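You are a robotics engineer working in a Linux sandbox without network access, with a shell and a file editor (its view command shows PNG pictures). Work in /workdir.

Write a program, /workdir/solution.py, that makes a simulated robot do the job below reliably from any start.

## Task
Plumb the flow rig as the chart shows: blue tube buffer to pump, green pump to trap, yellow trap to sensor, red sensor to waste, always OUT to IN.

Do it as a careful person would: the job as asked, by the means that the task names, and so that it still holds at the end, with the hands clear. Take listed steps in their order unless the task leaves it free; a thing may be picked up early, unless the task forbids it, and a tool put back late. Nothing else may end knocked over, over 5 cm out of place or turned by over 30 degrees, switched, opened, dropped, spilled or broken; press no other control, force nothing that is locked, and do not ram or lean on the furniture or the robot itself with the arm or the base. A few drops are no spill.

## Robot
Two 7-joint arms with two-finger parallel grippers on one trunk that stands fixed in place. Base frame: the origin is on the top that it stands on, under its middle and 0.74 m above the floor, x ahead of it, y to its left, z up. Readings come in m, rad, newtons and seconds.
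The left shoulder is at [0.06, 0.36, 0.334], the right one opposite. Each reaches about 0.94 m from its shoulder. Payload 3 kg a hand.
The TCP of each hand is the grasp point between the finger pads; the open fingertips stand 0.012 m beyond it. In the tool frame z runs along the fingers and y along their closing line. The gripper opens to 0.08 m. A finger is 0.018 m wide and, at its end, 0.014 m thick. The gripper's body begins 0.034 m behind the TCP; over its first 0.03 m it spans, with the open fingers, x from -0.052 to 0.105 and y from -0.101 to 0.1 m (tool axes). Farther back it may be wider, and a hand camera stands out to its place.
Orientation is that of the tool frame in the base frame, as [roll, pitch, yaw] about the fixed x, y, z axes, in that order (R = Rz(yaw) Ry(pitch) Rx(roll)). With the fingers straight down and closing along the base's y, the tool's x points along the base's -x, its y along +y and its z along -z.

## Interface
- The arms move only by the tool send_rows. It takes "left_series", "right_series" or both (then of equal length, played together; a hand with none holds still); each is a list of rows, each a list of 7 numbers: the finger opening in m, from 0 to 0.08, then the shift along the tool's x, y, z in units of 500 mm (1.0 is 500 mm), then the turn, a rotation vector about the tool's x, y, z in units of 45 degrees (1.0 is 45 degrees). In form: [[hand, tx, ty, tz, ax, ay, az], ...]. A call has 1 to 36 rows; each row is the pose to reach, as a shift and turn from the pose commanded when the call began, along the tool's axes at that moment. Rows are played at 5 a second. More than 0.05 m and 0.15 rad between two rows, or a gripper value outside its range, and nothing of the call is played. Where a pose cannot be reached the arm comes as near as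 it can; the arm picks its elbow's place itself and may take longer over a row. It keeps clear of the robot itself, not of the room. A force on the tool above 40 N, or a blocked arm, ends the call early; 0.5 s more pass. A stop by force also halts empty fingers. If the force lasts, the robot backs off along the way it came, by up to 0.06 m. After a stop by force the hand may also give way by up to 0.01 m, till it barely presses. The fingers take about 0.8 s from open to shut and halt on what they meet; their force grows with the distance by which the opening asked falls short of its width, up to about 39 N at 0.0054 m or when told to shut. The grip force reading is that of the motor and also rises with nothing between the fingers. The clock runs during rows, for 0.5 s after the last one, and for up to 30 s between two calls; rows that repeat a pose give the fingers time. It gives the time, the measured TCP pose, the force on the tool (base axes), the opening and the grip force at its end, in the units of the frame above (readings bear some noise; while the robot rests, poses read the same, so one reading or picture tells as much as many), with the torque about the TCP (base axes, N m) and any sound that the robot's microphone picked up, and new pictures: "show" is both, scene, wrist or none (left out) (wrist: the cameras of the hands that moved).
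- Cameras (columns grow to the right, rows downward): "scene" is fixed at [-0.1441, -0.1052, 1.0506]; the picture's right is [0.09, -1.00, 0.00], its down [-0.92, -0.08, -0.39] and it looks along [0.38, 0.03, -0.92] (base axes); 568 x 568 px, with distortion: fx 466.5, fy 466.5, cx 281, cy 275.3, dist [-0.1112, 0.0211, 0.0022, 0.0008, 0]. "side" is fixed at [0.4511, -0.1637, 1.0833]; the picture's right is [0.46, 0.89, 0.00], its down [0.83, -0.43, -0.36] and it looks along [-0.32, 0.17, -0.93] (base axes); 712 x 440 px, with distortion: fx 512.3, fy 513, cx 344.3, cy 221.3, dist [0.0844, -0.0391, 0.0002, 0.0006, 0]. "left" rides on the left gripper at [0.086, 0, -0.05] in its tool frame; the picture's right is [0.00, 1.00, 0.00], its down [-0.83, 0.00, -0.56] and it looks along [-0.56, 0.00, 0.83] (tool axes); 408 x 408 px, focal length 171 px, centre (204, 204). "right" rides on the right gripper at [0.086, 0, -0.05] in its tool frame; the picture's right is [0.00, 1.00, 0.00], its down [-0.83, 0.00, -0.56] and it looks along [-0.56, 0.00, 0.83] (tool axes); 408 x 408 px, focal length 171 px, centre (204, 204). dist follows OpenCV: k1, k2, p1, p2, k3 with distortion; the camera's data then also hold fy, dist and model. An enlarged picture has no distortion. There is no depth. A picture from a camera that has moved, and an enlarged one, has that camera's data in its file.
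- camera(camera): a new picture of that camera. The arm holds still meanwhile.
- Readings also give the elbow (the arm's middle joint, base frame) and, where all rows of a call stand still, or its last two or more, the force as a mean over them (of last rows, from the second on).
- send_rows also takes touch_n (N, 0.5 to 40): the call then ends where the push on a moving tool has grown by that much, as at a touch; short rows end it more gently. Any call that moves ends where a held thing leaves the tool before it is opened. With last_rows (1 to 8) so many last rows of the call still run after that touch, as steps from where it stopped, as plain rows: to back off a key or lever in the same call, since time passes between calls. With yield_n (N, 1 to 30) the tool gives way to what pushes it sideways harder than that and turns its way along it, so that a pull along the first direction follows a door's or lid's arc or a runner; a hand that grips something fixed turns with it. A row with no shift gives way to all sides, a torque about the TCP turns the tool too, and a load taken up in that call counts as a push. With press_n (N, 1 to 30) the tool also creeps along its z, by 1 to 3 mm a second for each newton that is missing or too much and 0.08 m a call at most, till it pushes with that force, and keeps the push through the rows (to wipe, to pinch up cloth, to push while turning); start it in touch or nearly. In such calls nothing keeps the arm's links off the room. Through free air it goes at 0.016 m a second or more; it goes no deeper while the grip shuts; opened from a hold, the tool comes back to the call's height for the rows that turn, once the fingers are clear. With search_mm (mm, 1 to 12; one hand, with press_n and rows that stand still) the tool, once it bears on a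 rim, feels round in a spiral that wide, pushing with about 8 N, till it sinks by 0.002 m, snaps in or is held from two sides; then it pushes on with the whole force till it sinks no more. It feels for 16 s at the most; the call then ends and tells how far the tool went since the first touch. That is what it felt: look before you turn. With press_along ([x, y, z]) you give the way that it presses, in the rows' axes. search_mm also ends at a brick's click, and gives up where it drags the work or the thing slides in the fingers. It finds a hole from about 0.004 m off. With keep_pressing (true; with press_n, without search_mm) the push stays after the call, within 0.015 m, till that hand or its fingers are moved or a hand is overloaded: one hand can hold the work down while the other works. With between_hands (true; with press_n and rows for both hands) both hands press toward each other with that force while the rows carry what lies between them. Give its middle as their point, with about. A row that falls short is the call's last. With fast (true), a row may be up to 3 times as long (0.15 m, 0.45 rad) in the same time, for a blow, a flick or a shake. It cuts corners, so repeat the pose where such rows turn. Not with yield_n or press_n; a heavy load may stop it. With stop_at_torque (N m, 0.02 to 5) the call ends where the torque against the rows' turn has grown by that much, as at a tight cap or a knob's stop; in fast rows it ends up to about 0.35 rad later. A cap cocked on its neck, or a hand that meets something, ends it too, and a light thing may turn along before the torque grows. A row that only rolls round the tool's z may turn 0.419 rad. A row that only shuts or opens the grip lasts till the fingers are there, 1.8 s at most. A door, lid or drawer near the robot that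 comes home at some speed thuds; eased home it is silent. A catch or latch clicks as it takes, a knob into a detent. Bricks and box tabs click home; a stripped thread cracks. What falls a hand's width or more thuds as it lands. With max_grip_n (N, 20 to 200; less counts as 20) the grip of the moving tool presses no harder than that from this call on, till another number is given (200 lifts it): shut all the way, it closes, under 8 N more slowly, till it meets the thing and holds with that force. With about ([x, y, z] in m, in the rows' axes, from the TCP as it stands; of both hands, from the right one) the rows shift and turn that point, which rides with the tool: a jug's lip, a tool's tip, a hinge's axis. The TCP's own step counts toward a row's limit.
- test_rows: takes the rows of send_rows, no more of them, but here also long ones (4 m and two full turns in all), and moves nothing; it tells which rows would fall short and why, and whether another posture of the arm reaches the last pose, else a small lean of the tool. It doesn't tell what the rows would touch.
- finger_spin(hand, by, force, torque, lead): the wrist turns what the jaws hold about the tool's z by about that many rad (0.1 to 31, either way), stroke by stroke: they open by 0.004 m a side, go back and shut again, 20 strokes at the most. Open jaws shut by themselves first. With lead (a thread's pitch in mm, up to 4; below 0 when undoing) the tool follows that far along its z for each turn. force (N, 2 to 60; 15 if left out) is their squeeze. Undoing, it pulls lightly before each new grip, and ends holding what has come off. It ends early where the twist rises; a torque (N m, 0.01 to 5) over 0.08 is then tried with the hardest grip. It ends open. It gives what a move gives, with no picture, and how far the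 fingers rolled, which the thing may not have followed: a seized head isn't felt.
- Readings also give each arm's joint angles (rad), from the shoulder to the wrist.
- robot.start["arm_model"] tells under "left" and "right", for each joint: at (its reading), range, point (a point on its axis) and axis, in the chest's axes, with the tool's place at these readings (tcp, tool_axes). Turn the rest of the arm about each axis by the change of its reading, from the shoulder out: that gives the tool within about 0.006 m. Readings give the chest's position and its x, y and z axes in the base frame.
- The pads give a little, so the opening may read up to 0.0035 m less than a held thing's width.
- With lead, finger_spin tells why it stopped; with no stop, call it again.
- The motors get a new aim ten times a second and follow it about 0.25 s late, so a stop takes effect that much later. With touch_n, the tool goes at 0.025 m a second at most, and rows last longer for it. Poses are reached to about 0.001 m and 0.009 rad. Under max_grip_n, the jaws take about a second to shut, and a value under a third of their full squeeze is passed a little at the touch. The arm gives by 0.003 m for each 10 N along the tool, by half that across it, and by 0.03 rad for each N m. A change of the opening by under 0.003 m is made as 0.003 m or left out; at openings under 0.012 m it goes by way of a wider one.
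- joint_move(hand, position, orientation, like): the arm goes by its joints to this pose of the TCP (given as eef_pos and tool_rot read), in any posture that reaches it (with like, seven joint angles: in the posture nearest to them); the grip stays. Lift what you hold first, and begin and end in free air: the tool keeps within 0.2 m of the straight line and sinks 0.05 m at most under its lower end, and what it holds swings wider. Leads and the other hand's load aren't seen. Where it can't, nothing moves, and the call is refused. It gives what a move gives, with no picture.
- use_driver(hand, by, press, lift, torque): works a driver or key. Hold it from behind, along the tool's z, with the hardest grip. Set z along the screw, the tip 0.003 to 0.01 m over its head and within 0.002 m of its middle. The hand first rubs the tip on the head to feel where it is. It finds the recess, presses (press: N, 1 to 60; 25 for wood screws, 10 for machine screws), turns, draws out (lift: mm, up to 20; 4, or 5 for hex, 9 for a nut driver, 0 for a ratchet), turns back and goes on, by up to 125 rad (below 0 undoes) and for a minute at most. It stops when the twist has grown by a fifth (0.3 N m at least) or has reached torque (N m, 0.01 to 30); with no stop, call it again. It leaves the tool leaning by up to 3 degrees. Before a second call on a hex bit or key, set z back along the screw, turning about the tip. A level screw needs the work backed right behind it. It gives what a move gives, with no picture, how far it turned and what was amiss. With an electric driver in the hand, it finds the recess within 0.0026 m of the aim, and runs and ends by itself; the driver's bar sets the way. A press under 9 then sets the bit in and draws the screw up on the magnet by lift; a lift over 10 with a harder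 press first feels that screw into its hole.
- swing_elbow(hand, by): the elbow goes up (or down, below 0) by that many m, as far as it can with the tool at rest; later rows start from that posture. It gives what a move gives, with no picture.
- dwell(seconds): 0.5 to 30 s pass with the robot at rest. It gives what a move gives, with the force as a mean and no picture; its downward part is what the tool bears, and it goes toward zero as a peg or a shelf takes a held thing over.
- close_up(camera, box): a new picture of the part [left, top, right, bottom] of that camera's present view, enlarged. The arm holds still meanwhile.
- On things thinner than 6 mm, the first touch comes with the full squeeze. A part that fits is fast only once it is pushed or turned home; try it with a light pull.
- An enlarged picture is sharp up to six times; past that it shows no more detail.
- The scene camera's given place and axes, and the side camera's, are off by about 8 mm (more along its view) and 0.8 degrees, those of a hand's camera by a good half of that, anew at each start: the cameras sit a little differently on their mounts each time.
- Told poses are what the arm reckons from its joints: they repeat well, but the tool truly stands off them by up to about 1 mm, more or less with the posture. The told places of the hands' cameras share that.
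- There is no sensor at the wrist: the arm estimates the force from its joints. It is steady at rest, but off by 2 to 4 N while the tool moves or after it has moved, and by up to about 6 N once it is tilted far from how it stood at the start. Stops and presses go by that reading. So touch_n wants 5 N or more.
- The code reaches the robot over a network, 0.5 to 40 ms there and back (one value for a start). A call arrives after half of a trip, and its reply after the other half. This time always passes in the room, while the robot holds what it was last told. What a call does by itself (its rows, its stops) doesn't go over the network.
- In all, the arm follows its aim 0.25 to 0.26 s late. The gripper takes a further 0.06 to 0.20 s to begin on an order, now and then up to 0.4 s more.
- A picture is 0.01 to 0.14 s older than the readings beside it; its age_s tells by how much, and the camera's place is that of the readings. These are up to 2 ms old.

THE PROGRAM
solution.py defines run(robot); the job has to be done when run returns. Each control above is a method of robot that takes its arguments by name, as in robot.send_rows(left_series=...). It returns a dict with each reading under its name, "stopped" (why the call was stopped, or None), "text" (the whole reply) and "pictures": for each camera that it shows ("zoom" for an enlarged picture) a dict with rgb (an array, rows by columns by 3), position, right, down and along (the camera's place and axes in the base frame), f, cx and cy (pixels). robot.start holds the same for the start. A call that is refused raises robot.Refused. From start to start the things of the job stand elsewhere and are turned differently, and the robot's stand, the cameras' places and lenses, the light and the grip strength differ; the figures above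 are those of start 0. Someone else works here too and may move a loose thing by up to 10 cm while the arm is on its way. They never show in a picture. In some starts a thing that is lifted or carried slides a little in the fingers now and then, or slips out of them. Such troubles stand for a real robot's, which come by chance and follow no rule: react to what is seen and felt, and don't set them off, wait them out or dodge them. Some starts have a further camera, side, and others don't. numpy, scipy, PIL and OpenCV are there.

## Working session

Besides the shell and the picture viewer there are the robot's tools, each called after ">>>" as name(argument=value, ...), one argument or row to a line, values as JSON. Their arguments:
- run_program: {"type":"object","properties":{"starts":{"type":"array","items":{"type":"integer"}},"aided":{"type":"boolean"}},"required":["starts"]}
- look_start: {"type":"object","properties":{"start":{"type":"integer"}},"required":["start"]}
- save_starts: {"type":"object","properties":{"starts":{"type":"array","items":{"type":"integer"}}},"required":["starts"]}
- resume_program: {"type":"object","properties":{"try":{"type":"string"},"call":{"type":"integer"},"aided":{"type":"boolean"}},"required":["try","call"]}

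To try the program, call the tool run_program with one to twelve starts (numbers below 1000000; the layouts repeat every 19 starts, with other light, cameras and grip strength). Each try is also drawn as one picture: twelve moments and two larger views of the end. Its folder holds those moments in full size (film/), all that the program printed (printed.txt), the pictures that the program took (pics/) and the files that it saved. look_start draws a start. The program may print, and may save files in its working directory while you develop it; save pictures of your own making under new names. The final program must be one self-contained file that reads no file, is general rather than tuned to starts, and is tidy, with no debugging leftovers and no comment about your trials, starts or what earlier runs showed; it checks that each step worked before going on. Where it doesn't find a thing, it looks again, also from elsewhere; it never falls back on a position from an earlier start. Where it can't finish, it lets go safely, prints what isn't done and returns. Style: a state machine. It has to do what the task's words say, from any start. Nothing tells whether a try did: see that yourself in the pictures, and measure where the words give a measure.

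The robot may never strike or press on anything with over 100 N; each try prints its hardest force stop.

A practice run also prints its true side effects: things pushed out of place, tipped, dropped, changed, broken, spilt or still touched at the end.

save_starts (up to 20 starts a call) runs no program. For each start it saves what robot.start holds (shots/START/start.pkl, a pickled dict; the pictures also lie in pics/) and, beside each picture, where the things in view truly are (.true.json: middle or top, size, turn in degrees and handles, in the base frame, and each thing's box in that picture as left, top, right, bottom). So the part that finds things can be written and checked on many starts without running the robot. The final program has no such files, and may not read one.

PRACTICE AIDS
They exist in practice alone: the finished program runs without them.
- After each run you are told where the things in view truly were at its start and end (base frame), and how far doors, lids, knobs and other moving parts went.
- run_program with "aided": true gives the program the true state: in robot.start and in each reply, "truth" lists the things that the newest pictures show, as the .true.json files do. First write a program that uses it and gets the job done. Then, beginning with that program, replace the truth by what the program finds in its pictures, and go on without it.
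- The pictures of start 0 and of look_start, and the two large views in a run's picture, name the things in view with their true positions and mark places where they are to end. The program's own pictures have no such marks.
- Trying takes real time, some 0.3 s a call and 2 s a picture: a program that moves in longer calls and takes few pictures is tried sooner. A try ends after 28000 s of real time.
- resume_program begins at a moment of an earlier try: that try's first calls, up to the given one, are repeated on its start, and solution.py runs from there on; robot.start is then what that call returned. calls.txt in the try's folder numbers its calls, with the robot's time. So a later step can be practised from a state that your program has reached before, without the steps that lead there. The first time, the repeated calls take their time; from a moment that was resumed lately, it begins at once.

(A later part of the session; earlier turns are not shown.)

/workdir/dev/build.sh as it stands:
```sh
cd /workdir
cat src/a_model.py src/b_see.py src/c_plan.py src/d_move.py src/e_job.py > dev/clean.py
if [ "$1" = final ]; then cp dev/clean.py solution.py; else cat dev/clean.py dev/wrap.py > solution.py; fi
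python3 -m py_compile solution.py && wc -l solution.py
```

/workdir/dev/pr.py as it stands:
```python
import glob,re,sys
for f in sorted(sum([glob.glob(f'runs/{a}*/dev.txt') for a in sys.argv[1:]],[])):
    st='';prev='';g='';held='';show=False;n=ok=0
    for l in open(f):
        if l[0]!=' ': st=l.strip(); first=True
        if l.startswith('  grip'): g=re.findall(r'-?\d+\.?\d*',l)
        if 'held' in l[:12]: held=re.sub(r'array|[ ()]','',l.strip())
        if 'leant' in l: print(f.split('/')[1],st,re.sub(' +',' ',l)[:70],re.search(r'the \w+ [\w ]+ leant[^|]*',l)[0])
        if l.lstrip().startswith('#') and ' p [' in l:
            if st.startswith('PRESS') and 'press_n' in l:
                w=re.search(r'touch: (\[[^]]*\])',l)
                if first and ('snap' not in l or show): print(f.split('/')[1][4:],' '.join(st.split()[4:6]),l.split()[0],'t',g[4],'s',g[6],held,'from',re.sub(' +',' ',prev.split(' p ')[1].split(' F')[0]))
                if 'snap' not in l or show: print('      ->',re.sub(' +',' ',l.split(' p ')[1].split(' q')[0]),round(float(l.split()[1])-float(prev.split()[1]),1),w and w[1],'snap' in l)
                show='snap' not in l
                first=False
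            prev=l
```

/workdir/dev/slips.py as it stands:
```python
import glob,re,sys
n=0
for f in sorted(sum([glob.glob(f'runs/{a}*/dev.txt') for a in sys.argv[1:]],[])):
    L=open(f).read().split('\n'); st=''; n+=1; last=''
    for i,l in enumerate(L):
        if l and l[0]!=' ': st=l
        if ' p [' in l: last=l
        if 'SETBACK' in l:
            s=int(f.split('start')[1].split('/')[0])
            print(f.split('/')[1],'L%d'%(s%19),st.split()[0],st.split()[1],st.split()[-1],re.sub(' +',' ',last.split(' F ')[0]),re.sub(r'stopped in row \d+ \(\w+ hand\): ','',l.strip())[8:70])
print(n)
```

>>> run_program(
  starts=[2125,2126,2127,2128,2129,2130,2131,2132,2133,2134,2135,2136],
  aided=true,
)

```text
start 2125: the program ran to its end; ended at 694 s after 470 calls; force stops 0; side effects: none; picture: runs/059_start2125/film.png
truly, at the start (base frame, m): yellow tube middle [0.077, 0.197, 0.004]; yellow connector middle [0.174, 0.243, 0.007], turned -77.0 degrees; yellow connector middle [0.181, 0.2, 0.007], turned -75.0 degrees; red tube middle [0.144, 0.163, 0.003]; red connector middle [0.25, 0.175, 0.007], turned -96.0 degrees; red connector middle [0.244, 0.126, 0.007], turned -97.0 degrees; blue tube middle [0.117, 0.069, 0.003]; blue connector middle [0.223, 0.057, 0.007], turned -110.0 degrees; blue connector middle [0.206, 0.01, 0.007], turned -110.0 degrees; green tube middle [0.137, -0.192, 0.003]; green connector middle [0.243, -0.196, 0.007], turned -106.0 degrees; green connector middle [0.23, -0.244, 0.007], turned -106.0 degrees; plumbing chart middle [0.517, 0.011, 0.133], turned -86.0 degrees
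truly, at the end (base frame, m): yellow tube middle [0.176, 0.003, 0.026]; yellow connector middle [0.269, 0.086, 0.047], turned -90.0 degrees; yellow connector middle [0.269, -0.086, 0.047], turned -90.0 degrees; red tube middle [0.171, -0.183, 0.022]; red connector middle [0.269, -0.138, 0.047], turned -90.0 degrees; red connector middle [0.269, -0.224, 0.047], turned -90.0 degrees; blue tube middle [0.18, 0.125, 0.024]; blue connector middle [0.269, 0.224, 0.047], turned -90.0 degrees; blue connector middle [0.269, 0.026, 0.047], turned -90.0 degrees; green tube middle [0.174, 0.056, 0.025]; green connector middle [0.269, 0.138, 0.047], turned -90.0 degrees; green connector middle [0.268, -0.026, 0.047], turned -90.0 degrees
All four tubes are plugged in.
0:svtP 1:svtP 2:svtP 3:svtLsvtP 4:svtSsvtFP 5:svtP 6:svtLsvtPI 7:svtSsvtFP

start 2126: the program ran to its end; ended at 784 s after 514 calls; force stops 0; side effects: none; picture: runs/059_start2126/film.png
truly, at the start (base frame, m): yellow tube middle [0.062, 0.147, 0.003]; yellow connector middle [0.135, 0.224, 0.007], turned -57.0 degrees; yellow connector middle [0.162, 0.182, 0.007], turned -57.0 degrees; red tube middle [0.156, 0.076, 0.003]; red connector middle [0.262, 0.062, 0.007], turned -111.0 degrees; red connector middle [0.244, 0.015, 0.007], turned -111.0 degrees; blue tube middle [0.154, -0.076, 0.003]; blue connector middle [0.25, -0.03, 0.007], turned -78.0 degrees; blue connector middle [0.26, -0.079, 0.007], turned -78.0 degrees; green tube middle [0.076, -0.188, 0.003]; green connector middle [0.162, -0.125, 0.007], turned -67.0 degrees; green connector middle [0.181, -0.171, 0.007], turned -67.0 degrees; plumbing chart middle [0.512, -0.054, 0.133], turned -90.0 degrees
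truly, at the end (base frame, m): yellow tube middle [0.178, 0.004, 0.023]; yellow connector middle [0.269, 0.086, 0.047], turned -90.0 degrees; yellow connector middle [0.269, -0.086, 0.047], turned -91.0 degrees; red tube middle [0.171, -0.182, 0.022]; red connector middle [0.269, -0.138, 0.047], turned -90.0 degrees; red connector middle [0.269, -0.224, 0.047], turned -90.0 degrees; blue tube middle [0.18, 0.126, 0.024]; blue connector middle [0.269, 0.224, 0.047], turned -90.0 degrees; blue connector middle [0.269, 0.026, 0.047], turned -90.0 degrees; green tube middle [0.175, 0.056, 0.025]; green connector middle [0.269, 0.138, 0.047], turned -90.0 degrees; green connector middle [0.269, -0.026, 0.047], turned -89.0 degrees
All four tubes are plugged in.
0:svtPPLsvtP 1:svtP 2:svtP 3:svtLsvtP 4:svtSsvtFP 5:svtP 6:svtLsvtPI 7:svtSsvtFP

start 2127: the program ran to its end; ended at 856 s after 566 calls; force stops 0; side effects: none; picture: runs/059_start2127/film.png
truly, at the start (base frame, m): yellow tube middle [0.019, 0.139, 0.003]; yellow connector middle [0.117, 0.181, 0.007], turned -80.0 degrees; yellow connector middle [0.125, 0.132, 0.007], turned -80.0 degrees; red tube middle [0.145, 0.04, 0.003]; red connector middle [0.222, 0.113, 0.007], turned -60.0 degrees; red connector middle [0.247, 0.07, 0.007], turned -60.0 degrees; blue tube middle [0.076, -0.116, 0.004]; blue connector middle [0.146, -0.036, 0.006], turned -55.0 degrees; blue connector middle [0.175, -0.077, 0.007], turned -55.0 degrees; green tube middle [0.107, -0.163, 0.004]; green connector middle [0.207, -0.201, 0.007], turned -124.0 degrees; green connector middle [0.179, -0.242, 0.007], turned -124.0 degrees; plumbing chart middle [0.517, -0.01, 0.133], turned -93.0 degrees
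truly, at the end (base frame, m): yellow tube middle [0.176, 0.004, 0.025]; yellow connector middle [0.269, 0.086, 0.047], turned -90.0 degrees; yellow connector middle [0.269, -0.086, 0.047], turned -91.0 degrees; red tube middle [0.171, -0.18, 0.023]; red connector middle [0.269, -0.138, 0.047], turned -90.0 degrees; red connector middle [0.269, -0.224, 0.047], turned -90.0 degrees; blue tube middle [0.179, 0.125, 0.026]; blue connector middle [0.269, 0.224, 0.047], turned -90.0 degrees; blue connector middle [0.269, 0.026, 0.046], turned -90.0 degrees; green tube middle [0.175, 0.055, 0.024]; green connector middle [0.269, 0.138, 0.047], turned -90.0 degrees; green connector middle [0.269, -0.026, 0.047], turned -90.0 degrees
All four tubes are plugged in.
0:svtLvtP 1:svtPRI 2:svtP 3:svtLsvtLsvtLsvtP 4:svtSsvtFP 5:svtP 6:svtLsvtPI 7:svtSsvtFP

start 2128: the program ran to its end; ended at 745 s after 498 calls; force stops 0; side effects: none; picture: runs/059_start2128/film.png
truly, at the start (base frame, m): yellow tube middle [0.149, 0.188, 0.003]; yellow connector middle [0.249, 0.223, 0.007], turned -84.0 degrees; yellow connector middle [0.254, 0.173, 0.007], turned -84.0 degrees; red tube middle [0.149, 0.017, 0.003]; red connector middle [0.247, 0.064, 0.007], turned -75.0 degrees; red connector middle [0.253, 0.018, 0.007], turned -75.0 degrees; blue tube middle [0.14, -0.062, 0.003]; blue connector middle [0.247, -0.047, 0.007], turned -92.0 degrees; blue connector middle [0.239, -0.093, 0.007], turned -94.0 degrees; green tube middle [0.035, -0.101, 0.004]; green connector middle [0.134, -0.059, 0.007], turned -80.0 degrees; green connector middle [0.141, -0.112, 0.007], turned -82.0 degrees; plumbing chart middle [0.519, 0.045, 0.133], turned -86.0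 degrees
truly, at the end (base frame, m): yellow tube middle [0.179, 0.008, 0.023]; yellow connector middle [0.269, 0.086, 0.047], turned -90.0 degrees; yellow connector middle [0.269, -0.086, 0.047], turned -91.0 degrees; red tube middle [0.171, -0.184, 0.023]; red connector middle [0.269, -0.138, 0.047], turned -90.0 degrees; red connector middle [0.269, -0.224, 0.047], turned -90.0 degrees; blue tube middle [0.18, 0.124, 0.024]; blue connector middle [0.269, 0.224, 0.047], turned -90.0 degrees; blue connector middle [0.269, 0.026, 0.047], turned -89.0 degrees; green tube middle [0.175, 0.056, 0.025]; green connector middle [0.269, 0.138, 0.047], turned -90.0 degrees; green connector middle [0.269, -0.026, 0.047], turned -90.0 degrees
All four tubes are plugged in.
0:svtP 1:svtP 2:svtP 3:svtLvtP 4:svtSsvtFP 5:svtLsvtP 6:svtLsvtPI 7:svtSsvtFP

start 2129: the program ran to its end; ended at 734 s after 479 calls; force stops 0; side effects: none; picture: runs/059_start2129/film.png
truly, at the start (base frame, m): yellow tube middle [0.069, 0.117, 0.004]; yellow connector middle [0.142, 0.193, 0.007], turned -60.0 degrees; yellow connector middle [0.17, 0.155, 0.007], turned -57.0 degrees; red tube middle [0.132, 0.077, 0.003]; red connector middle [0.232, 0.041, 0.007], turned -123.0 degrees; red connector middle [0.204, -0.001, 0.007], turned -123.0 degrees; blue tube middle [0.156, -0.051, 0.003]; blue connector middle [0.26, -0.076, 0.007], turned -117.0 degrees; blue connector middle [0.237, -0.121, 0.007], turned -117.0 degrees; green tube middle [0.113, -0.227, 0.003]; green connector middle [0.216, -0.199, 0.007], turned -88.0 degrees; green connector middle [0.217, -0.249, 0.007], turned -88.0 degrees; plumbing chart middle [0.517, -0.031, 0.133], turned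 -88.0 degrees
truly, at the end (base frame, m): yellow tube middle [0.178, 0.003, 0.023]; yellow connector middle [0.269, 0.086, 0.047], turned -89.0 degrees; yellow connector middle [0.269, -0.086, 0.047], turned -90.0 degrees; red tube middle [0.171, -0.184, 0.022]; red connector middle [0.269, -0.138, 0.047], turned -90.0 degrees; red connector middle [0.269, -0.224, 0.047], turned -90.0 degrees; blue tube middle [0.18, 0.125, 0.023]; blue connector middle [0.269, 0.224, 0.047], turned -90.0 degrees; blue connector middle [0.269, 0.026, 0.047], turned -90.0 degrees; green tube middle [0.175, 0.056, 0.025]; green connector middle [0.269, 0.138, 0.047], turned -90.0 degrees; green connector middle [0.269, -0.026, 0.047], turned -90.0 degrees
All four tubes are plugged in.
0:svtPLsvtP 1:svtP 2:svtP 3:svtLsvtP 4:svtSsvtFP 5:svtP 6:svtPI 7:svtSsvtFP

start 2130: the program ran to its end; ended at 655 s after 441 calls; force stops 0; side effects: none; picture: runs/059_start2130/film.png
truly, at the start (base frame, m): yellow tube middle [0.024, 0.2, 0.003]; yellow connector middle [0.131, 0.192, 0.007], turned -108.0 degrees; yellow connector middle [0.115, 0.145, 0.007], turned -108.0 degrees; red tube middle [0.125, 0.006, 0.005]; red connector middle [0.214, 0.067, 0.007], turned -71.0 degrees; red connector middle [0.231, 0.014, 0.007], turned -70.0 degrees; blue tube middle [0.137, 0.01, 0.004]; blue connector middle [0.238, -0.027, 0.006], turned -124.0 degrees; blue connector middle [0.209, -0.068, 0.006], turned -123.0 degrees; green tube middle [0.059, -0.181, 0.003]; green connector middle [0.162, -0.155, 0.007], turned -90.0 degrees; green connector middle [0.163, -0.205, 0.007], turned -90.0 degrees; plumbing chart middle [0.522, -0.006, 0.133], turned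 -88.0 degrees
truly, at the end (base frame, m): yellow tube middle [0.176, 0.004, 0.026]; yellow connector middle [0.269, 0.086, 0.047], turned -90.0 degrees; yellow connector middle [0.269, -0.086, 0.047], turned -92.0 degrees; red tube middle [0.171, -0.182, 0.022]; red connector middle [0.269, -0.138, 0.047], turned -90.0 degrees; red connector middle [0.269, -0.224, 0.047], turned -90.0 degrees; blue tube middle [0.18, 0.125, 0.024]; blue connector middle [0.269, 0.224, 0.047], turned -90.0 degrees; blue connector middle [0.269, 0.026, 0.047], turned -90.0 degrees; green tube middle [0.175, 0.056, 0.025]; green connector middle [0.269, 0.138, 0.047], turned -90.0 degrees; green connector middle [0.269, -0.026, 0.047], turned -90.0 degrees
All four tubes are plugged in.
0:svtP 1:svtP 2:svtP 3:svtLsvtP 4:svtSsvtFP 5:svtP 6:svtPI 7:svtSsvtFP

start 2131: the program ran to its end; ended at 980 s after 803 calls; force stops 0; side effects: none; picture: runs/059_start2131/film.png
truly, at the start (base frame, m): yellow tube middle [0.054, 0.146, 0.005]; yellow connector middle [0.151, 0.167, 0.007], turned -99.0 degrees; yellow connector middle [0.164, 0.122, 0.007], turned -92.0 degrees; red tube middle [0.124, 0.156, 0.003]; red connector middle [0.218, 0.208, 0.007], turned -74.0 degrees; red connector middle [0.23, 0.159, 0.007], turned -75.0 degrees; blue tube middle [0.139, -0.094, 0.003]; blue connector middle [0.225, -0.03, 0.007], turned -67.0 degrees; blue connector middle [0.244, -0.076, 0.007], turned -67.0 degrees; green tube middle [0.085, -0.156, 0.004]; green connector middle [0.17, -0.092, 0.007], turned -67.0 degrees; green connector middle [0.19, -0.138, 0.007], turned -66.0 degrees; plumbing chart middle [0.511, 0.031, 0.133], turned -93.0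 degrees
truly, at the end (base frame, m): yellow tube middle [0.186, 0.057, 0.038]; yellow connector middle [0.269, 0.136, 0.047], turned 90.0 degrees; yellow connector middle [0.269, -0.036, 0.047], turned 85.0 degrees; red tube middle [0.17, -0.133, 0.023]; red connector middle [0.269, -0.088, 0.047], turned -90.0 degrees; red connector middle [0.269, -0.174, 0.047], turned -90.0 degrees; blue tube middle [0.179, 0.174, 0.025]; blue connector middle [0.268, 0.273, 0.047], turned -87.0 degrees; blue connector middle [0.269, 0.076, 0.047], turned -90.0 degrees; green tube middle [0.175, 0.107, 0.025]; green connector middle [0.269, 0.188, 0.047], turned -90.0 degrees; green connector middle [0.269, 0.024, 0.047], turned -90.0 degrees
aim: the connector slipped out
All four tubes are plugged in.
0:svtLsvtLsvtP 1:svtP 2:svtP 3:svtLvtP 4:svtSsvtFLsvtP 5:svtP 6:svtLsvtPI 7:svtSsvtFLvsvtP!svtsvtLsvtP

start 2132: the program ran to its end; ended at 733 s after 486 calls; force stops 0; side effects: none; picture: runs/059_start2132/film.png
truly, at the start (base frame, m): yellow tube middle [0.156, 0.175, 0.003]; yellow connector middle [0.259, 0.204, 0.007], turned -88.0 degrees; yellow connector middle [0.261, 0.154, 0.007], turned -88.0 degrees; red tube middle [0.122, -0.02, 0.003]; red connector middle [0.193, 0.059, 0.007], turned -55.0 degrees; red connector middle [0.221, 0.018, 0.007], turned -55.0 degrees; blue tube middle [0.071, -0.113, 0.003]; blue connector middle [0.17, -0.073, 0.007], turned -81.0 degrees; blue connector middle [0.177, -0.122, 0.007], turned -81.0 degrees; green tube middle [0.066, -0.188, 0.003]; green connector middle [0.17, -0.166, 0.007], turned -92.0 degrees; green connector middle [0.169, -0.216, 0.007], turned -92.0 degrees; plumbing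 chart middle [0.52, 0.038, 0.133], turned -90.0 degrees
truly, at the end (base frame, m): yellow tube middle [0.176, 0.002, 0.026]; yellow connector middle [0.269, 0.086, 0.047], turned -90.0 degrees; yellow connector middle [0.269, -0.086, 0.047], turned -91.0 degrees; red tube middle [0.171, -0.184, 0.022]; red connector middle [0.269, -0.138, 0.047], turned -90.0 degrees; red connector middle [0.269, -0.224, 0.047], turned -90.0 degrees; blue tube middle [0.18, 0.125, 0.024]; blue connector middle [0.269, 0.224, 0.047], turned -90.0 degrees; blue connector middle [0.269, 0.026, 0.047], turned -90.0 degrees; green tube middle [0.175, 0.057, 0.025]; green connector middle [0.269, 0.138, 0.047], turned -90.0 degrees; green connector middle [0.269, -0.026, 0.047], turned -90.0 degrees
All four tubes are plugged in.
0:svtLvtP 1:svtP 2:svtP 3:svtLsvtP 4:svtSsvtFP 5:svtLsvtP 6:svtPI 7:svtSsvtFP

start 2133: the program ran to its end; ended at 732 s after 490 calls; force stops 0; side effects: none; picture: runs/059_start2133/film.png
truly, at the start (base frame, m): yellow tube middle [0.088, 0.118, 0.004]; yellow connector middle [0.179, 0.173, 0.007], turned -73.0 degrees; yellow connector middle [0.195, 0.126, 0.007], turned -73.0 degrees; red tube middle [0.162, 0.117, 0.003]; red connector middle [0.242, 0.188, 0.007], turned -62.0 degrees; red connector middle [0.265, 0.143, 0.007], turned -62.0 degrees; blue tube middle [0.111, -0.078, 0.003]; blue connector middle [0.216, -0.059, 0.007], turned -94.0 degrees; blue connector middle [0.213, -0.109, 0.007], turned -94.0 degrees; green tube middle [0.058, -0.185, 0.003]; green connector middle [0.145, -0.123, 0.007], turned -68.0 degrees; green connector middle [0.164, -0.169, 0.007], turned -68.0 degrees; plumbing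 chart middle [0.532, -0.051, 0.133], turned -91.0 degrees
truly, at the end (base frame, m): yellow tube middle [0.176, 0.003, 0.026]; yellow connector middle [0.269, 0.086, 0.047], turned -90.0 degrees; yellow connector middle [0.269, -0.086, 0.047], turned -90.0 degrees; red tube middle [0.171, -0.184, 0.022]; red connector middle [0.269, -0.138, 0.047], turned -90.0 degrees; red connector middle [0.269, -0.224, 0.047], turned -90.0 degrees; blue tube middle [0.18, 0.125, 0.024]; blue connector middle [0.269, 0.224, 0.047], turned -90.0 degrees; blue connector middle [0.269, 0.026, 0.047], turned -90.0 degrees; green tube middle [0.175, 0.056, 0.025]; green connector middle [0.269, 0.138, 0.047], turned -90.0 degrees; green connector middle [0.269, -0.026, 0.046], turned -89.0 degrees
All four tubes are plugged in.
0:svtP 1:svtP 2:svtP 3:svtLsvtP 4:svtSsvtFP 5:svtP 6:svtPI 7:svsvtLsvtSsvtFP

start 2134: the program ran to its end; ended at 969 s after 656 calls; force stops 0; side effects: none; picture: runs/059_start2134/film.png
truly, at the start (base frame, m): yellow tube middle [0.084, 0.117, 0.004]; yellow connector middle [0.157, 0.195, 0.007], turned -57.0 degrees; yellow connector middle [0.185, 0.154, 0.007], turned -59.0 degrees; red tube middle [0.101, 0.074, 0.004]; red connector middle [0.216, 0.074, 0.007], turned -99.0 degrees; red connector middle [0.187, 0.024, 0.007], turned -99.0 degrees; blue tube middle [0.076, -0.106, 0.003]; blue connector middle [0.179, -0.079, 0.007], turned -89.0 degrees; blue connector middle [0.18, -0.129, 0.007], turned -89.0 degrees; green tube middle [0.146, -0.151, 0.003]; green connector middle [0.255, -0.138, 0.007], turned -124.0 degrees; green connector middle [0.228, -0.179, 0.007], turned -124.0 degrees; plumbing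 chart middle [0.519, 0.09, 0.133], turned -94.0 degrees
truly, at the end (base frame, m): yellow tube middle [0.178, 0.002, 0.023]; yellow connector middle [0.269, 0.086, 0.047], turned -90.0 degrees; yellow connector middle [0.269, -0.086, 0.047], turned -90.0 degrees; red tube middle [0.171, -0.182, 0.025]; red connector middle [0.269, -0.224, 0.047], turned 90.0 degrees; red connector middle [0.269, -0.138, 0.047], turned 90.0 degrees; blue tube middle [0.18, 0.126, 0.023]; blue connector middle [0.269, 0.224, 0.047], turned -90.0 degrees; blue connector middle [0.268, 0.026, 0.046], turned -90.0 degrees; green tube middle [0.182, 0.036, 0.026]; green connector middle [0.269, 0.138, 0.047], turned -90.0 degrees; green connector middle [0.269, -0.026, 0.047], turned -90.0 degrees
stow: stopped in row 4 (right hand): the held thing left the tool; the commanded pose is now the measured one
fetch: stopped in row 7 (left hand): the held thing left the tool; the commanded pose is now the measured one
All four tubes are plugged in.
0:svtP 1:svtPRI 2:svtLsvtLsvtLsvtLsvtP 3:svtLsvtP 4:svtS!svtSsvtFP 5:svtP 6:svtPI 7:svtLsvtSsvtF!svtFP

start 2135: the program ran to its end; ended at 775 s after 517 calls; force stops 0; side effects: none; picture: runs/059_start2135/film.png
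truly, at the start (base frame, m): yellow tube middle [0.083, 0.178, 0.003]; yellow connector middle [0.189, 0.176, 0.007], turned -105.0 degrees; yellow connector middle [0.177, 0.128, 0.007], turned -105.0 degrees; red tube middle [0.061, 0.094, 0.003]; red connector middle [0.167, 0.081, 0.007], turned -110.0 degrees; red connector middle [0.149, 0.035, 0.007], turned -111.0 degrees; blue tube middle [0.135, 0.02, 0.003]; blue connector middle [0.239, 0.041, 0.007], turned -92.0 degrees; blue connector middle [0.237, -0.009, 0.007], turned -92.0 degrees; green tube middle [0.131, -0.12, 0.003]; green connector middle [0.228, -0.165, 0.007], turned -128.0 degrees; green connector middle [0.197, -0.204, 0.007], turned -128.0 degrees; plumbing chart middle [0.513, 0.035, 0.133], turned -92.0 degrees
truly, at the end (base frame, m): yellow tube middle [0.176, 0.002, 0.026]; yellow connector middle [0.269, 0.086, 0.047], turned -90.0 degrees; yellow connector middle [0.269, -0.086, 0.047], turned -90.0 degrees; red tube middle [0.177, -0.204, 0.036]; red connector middle [0.269, -0.138, 0.047], turned -100.0 degrees; red connector middle [0.269, -0.224, 0.047], turned 90.0 degrees; blue tube middle [0.18, 0.125, 0.023]; blue connector middle [0.269, 0.224, 0.047], turned -90.0 degrees; blue connector middle [0.269, 0.026, 0.046], turned -89.0 degrees; green tube middle [0.175, 0.056, 0.025]; green connector middle [0.269, 0.138, 0.047], turned -90.0 degrees; green connector middle [0.269, -0.026, 0.047], turned -90.0 degrees
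All four tubes are plugged in.
0:svtP 1:svtPRI 2:svtP 3:svtLsvtP 4:svtSsvtFP 5:svtP 6:svtLvtPI 7:svtSsvtFLvtP

start 2136: the program ran to its end; ended at 692 s after 505 calls; force stops 0; side effects: none; picture: runs/059_start2136/film.png
truly, at the start (base frame, m): yellow tube middle [-0.003, 0.181, 0.003]; yellow connector middle [0.104, 0.18, 0.007], turned -104.0 degrees; yellow connector middle [0.092, 0.131, 0.007], turned -104.0 degrees; red tube middle [0.118, 0.076, 0.003]; red connector middle [0.217, 0.116, 0.007], turned -81.0 degrees; red connector middle [0.225, 0.067, 0.007], turned -81.0 degrees; blue tube middle [0.156, 0.001, 0.003]; blue connector middle [0.262, -0.002, 0.007], turned -105.0 degrees; blue connector middle [0.249, -0.05, 0.007], turned -105.0 degrees; green tube middle [0.052, -0.141, 0.003]; green connector middle [0.159, -0.136, 0.007], turned -101.0 degrees; green connector middle [0.149, -0.185, 0.007], turned -101.0 degrees; plumbing chart middle [0.516, -0.032, 0.133], turned -93.0 degrees
truly, at the end (base frame, m): yellow tube middle [0.176, 0.003, 0.026]; yellow connector middle [0.269, 0.086, 0.047], turned -90.0 degrees; yellow connector middle [0.269, -0.086, 0.047], turned -90.0 degrees; red tube middle [0.171, -0.184, 0.022]; red connector middle [0.269, -0.138, 0.047], turned -90.0 degrees; red connector middle [0.269, -0.224, 0.047], turned -90.0 degrees; blue tube middle [0.18, 0.125, 0.024]; blue connector middle [0.269, 0.224, 0.047], turned -90.0 degrees; blue connector middle [0.269, 0.026, 0.047], turned -90.0 degrees; green tube middle [0.175, 0.056, 0.025]; green connector middle [0.269, 0.138, 0.047], turned -90.0 degrees; green connector middle [0.269, -0.026, 0.047], turned -90.0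 degrees
All four tubes are plugged in.
0:svtLsvtP 1:svtP 2:svtP 3:svtLsvtP 4:svtSsvtFP 5:svtP 6:svtPI 7:svtSsvtFP
```

View /workdir/runs/059_start2135/film.png

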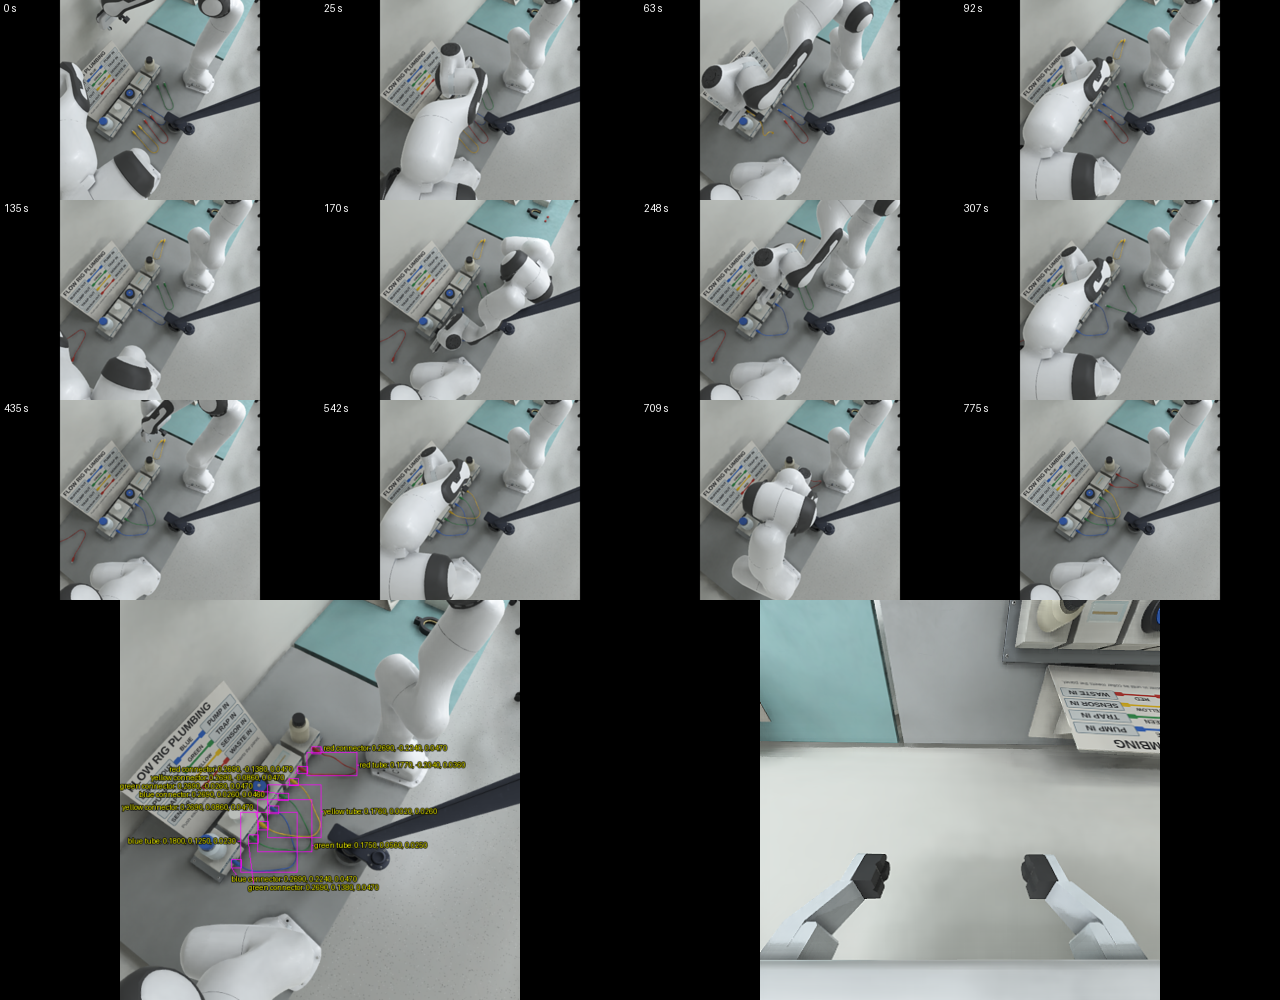

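```bash
cd /workdir && python3 dev/slips.py 059; python3 dev/pr.py 059 | tail -20; grep -c "test no" runs/059_*/dev.txt
```

```text
059_start2131 L3 AIM red left  #640 745.2 send l p [ 0.2279 -0.1759 0.0542] [-7.4 42.5 10.5] the connector slipped out
059_start2134 L6 STOW yellow right  #58 62.8 send r p [0.191 0.15 0.1149] [26.7 -0.6 0.3] the held thing left the tool; the commanded pose is now the me
059_start2134 L6 FETCH red left  #555 811.0 send l p [0.417 0.4948 0.1825] [95.6 0.2 0.2] the held thing left the tool; the commanded pose is now the me
12
      -> [0.2627 0.0259 0.0557] [ 1.1 17.1 -1. ] F [-1.2, -0.2, -0.7] w 0.012 4.3 [0.0086, -0.0003, 0.0015] True
      -> [0.2627 0.0259 0.0557] [ 1.2 17. -1. ] F [-5.2, -0.8, 0.0] w 0.012 1.1 None False
start2136 TRAP IN #307 t 13. s -0.007 held[0.1,0.8,0.4],2true[-1.6,0.2,0.6],2 from [0.2478 0.1382 0.0549] [ 0.2 15.2 0.3]
      -> [0.2691 0.1382 0.0558] [ 0.2 10.8 -0.6] F [-2.8, 0.7, -2.2] w 0.0117 4.7 [0.014, -0.0001, 0.0014] True
      -> [0.2691 0.1382 0.0558] [ 0.2 10.7 -0.6] F [-2.6, 0.6, -2.0] w 0.0117 1.1 None False
start2136 PUMP OUT #338 t 13. s -0.007 held[3.1,1.2,-0.2],2true[1.4,0.3,-0.2],2 from [ 0.2455 -0.0252 0.0546] [-0.1 14.7 -0.2]
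      -> [ 0.2626 -0.0262 0.0553] [ 0.5 12.7 -0.8] F [-1.8, 0.4, -2.6] w 0.012 4.8 [0.0093, 0.0, 0.0006] True
      -> [ 0.2626 -0.0262 0.0553] [ 0.4 12.7 -0.8] F [-1.9, 0.3, -1.9] w 0.012 1.1 None False
start2136 TRAP OUT #381 t 13. s -0.007 held[3.1,0.8,-0.2],2true[0.4,0.3,-0.],3 from [0.2456 0.0859 0.0537] [ 0.1 14.9 0. ]
      -> [0.2689 0.086 0.0554] [ 0.2 10.9 -0.8] F [-2.2, 0.6, -2.4] w 0.0118 5.4 [0.0145, 0.0, 0.0014] True
      -> [0.2689 0.086 0.0554] [ 0.3 10.8 -0.8] F [-5.1, -0.4, -1.9] w 0.0118 1.1 None False
start2136 SENSOR IN #416 t 18. s -0.007 held[3.,0.8,-0.3],2true[1.5,-0.8,-0.4],2 from [ 0.243 -0.0849 0.0554] [ 0.2 19.9 0. ]
      -> [ 0.2616 -0.0858 0.0557] [ 0.2 16.6 0.2] F [-1.3, 0.1, 1.3] w 0.0118 4.7 [0.0092, -0.0003, 0.0006] True
      -> [ 0.2616 -0.0858 0.0558] [ 0.1 16.6 0.2] F [-4.7, 0.3, 1.7] w 0.0118 1.1 None False
start2136 WASTE IN #458 t -0. s -0.011 held[-0.2,0.8,-0.4],4true[-1.2,-0.1,-0.5],4 from [ 0.2418 -0.2224 0.0534] [-0.4 20.1 -0. ]
      -> [ 0.2595 -0.2237 0.0541] [-0. 18.2 -0. ] F [-1.4, 1.3, 0.5] w 0.012 4.1 [0.0099, -0.0003, 0.0006] True
      -> [ 0.2595 -0.2237 0.0541] [-0.1 18.1 0.1] F [-5.7, 4.1, 1.7] w 0.012 1.1 None False
start2136 SENSOR OUT #489 t 13. s -0.007 held[0.1,0.8,0.4],2true[-0.3,-0.8,0.1],2 from [ 0.2466 -0.137 0.0542] [ 0.1 15.1 -0. ]
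      -> [ 0.2691 -0.1377 0.0554] [-0.2 9.2 0.6] F [-2.3, 1.1, 0.5] w 0.0117 5.7 [0.0141, -0.0002, 0.001] True
      -> [ 0.2691 -0.1377 0.0554] [-0.2 9.1 0.6] F [-1.7, 0.5, 0.7] w 0.0117 1.1 None False
runs/059_start2125/dev.txt:6
runs/059_start2126/dev.txt:0
runs/059_start2127/dev.txt:0
runs/059_start2128/dev.txt:7
runs/059_start2129/dev.txt:6
runs/059_start2130/dev.txt:4
runs/059_start2131/dev.txt:132
runs/059_start2132/dev.txt:0
runs/059_start2133/dev.txt:0
runs/059_start2134/dev.txt:1
runs/059_start2135/dev.txt:4
runs/059_start2136/dev.txt:39
```

```bash
cd /workdir && cp -r src src_059 && sh dev/build.sh final && awk 'length>100' solution.py; grep -n "truth\|open(\|pickle" solution.py; md5sum solution.py
```

```text
1923 solution.py
da4fc3ce442698ca8c33b714d3fb6b5f  solution.py
```

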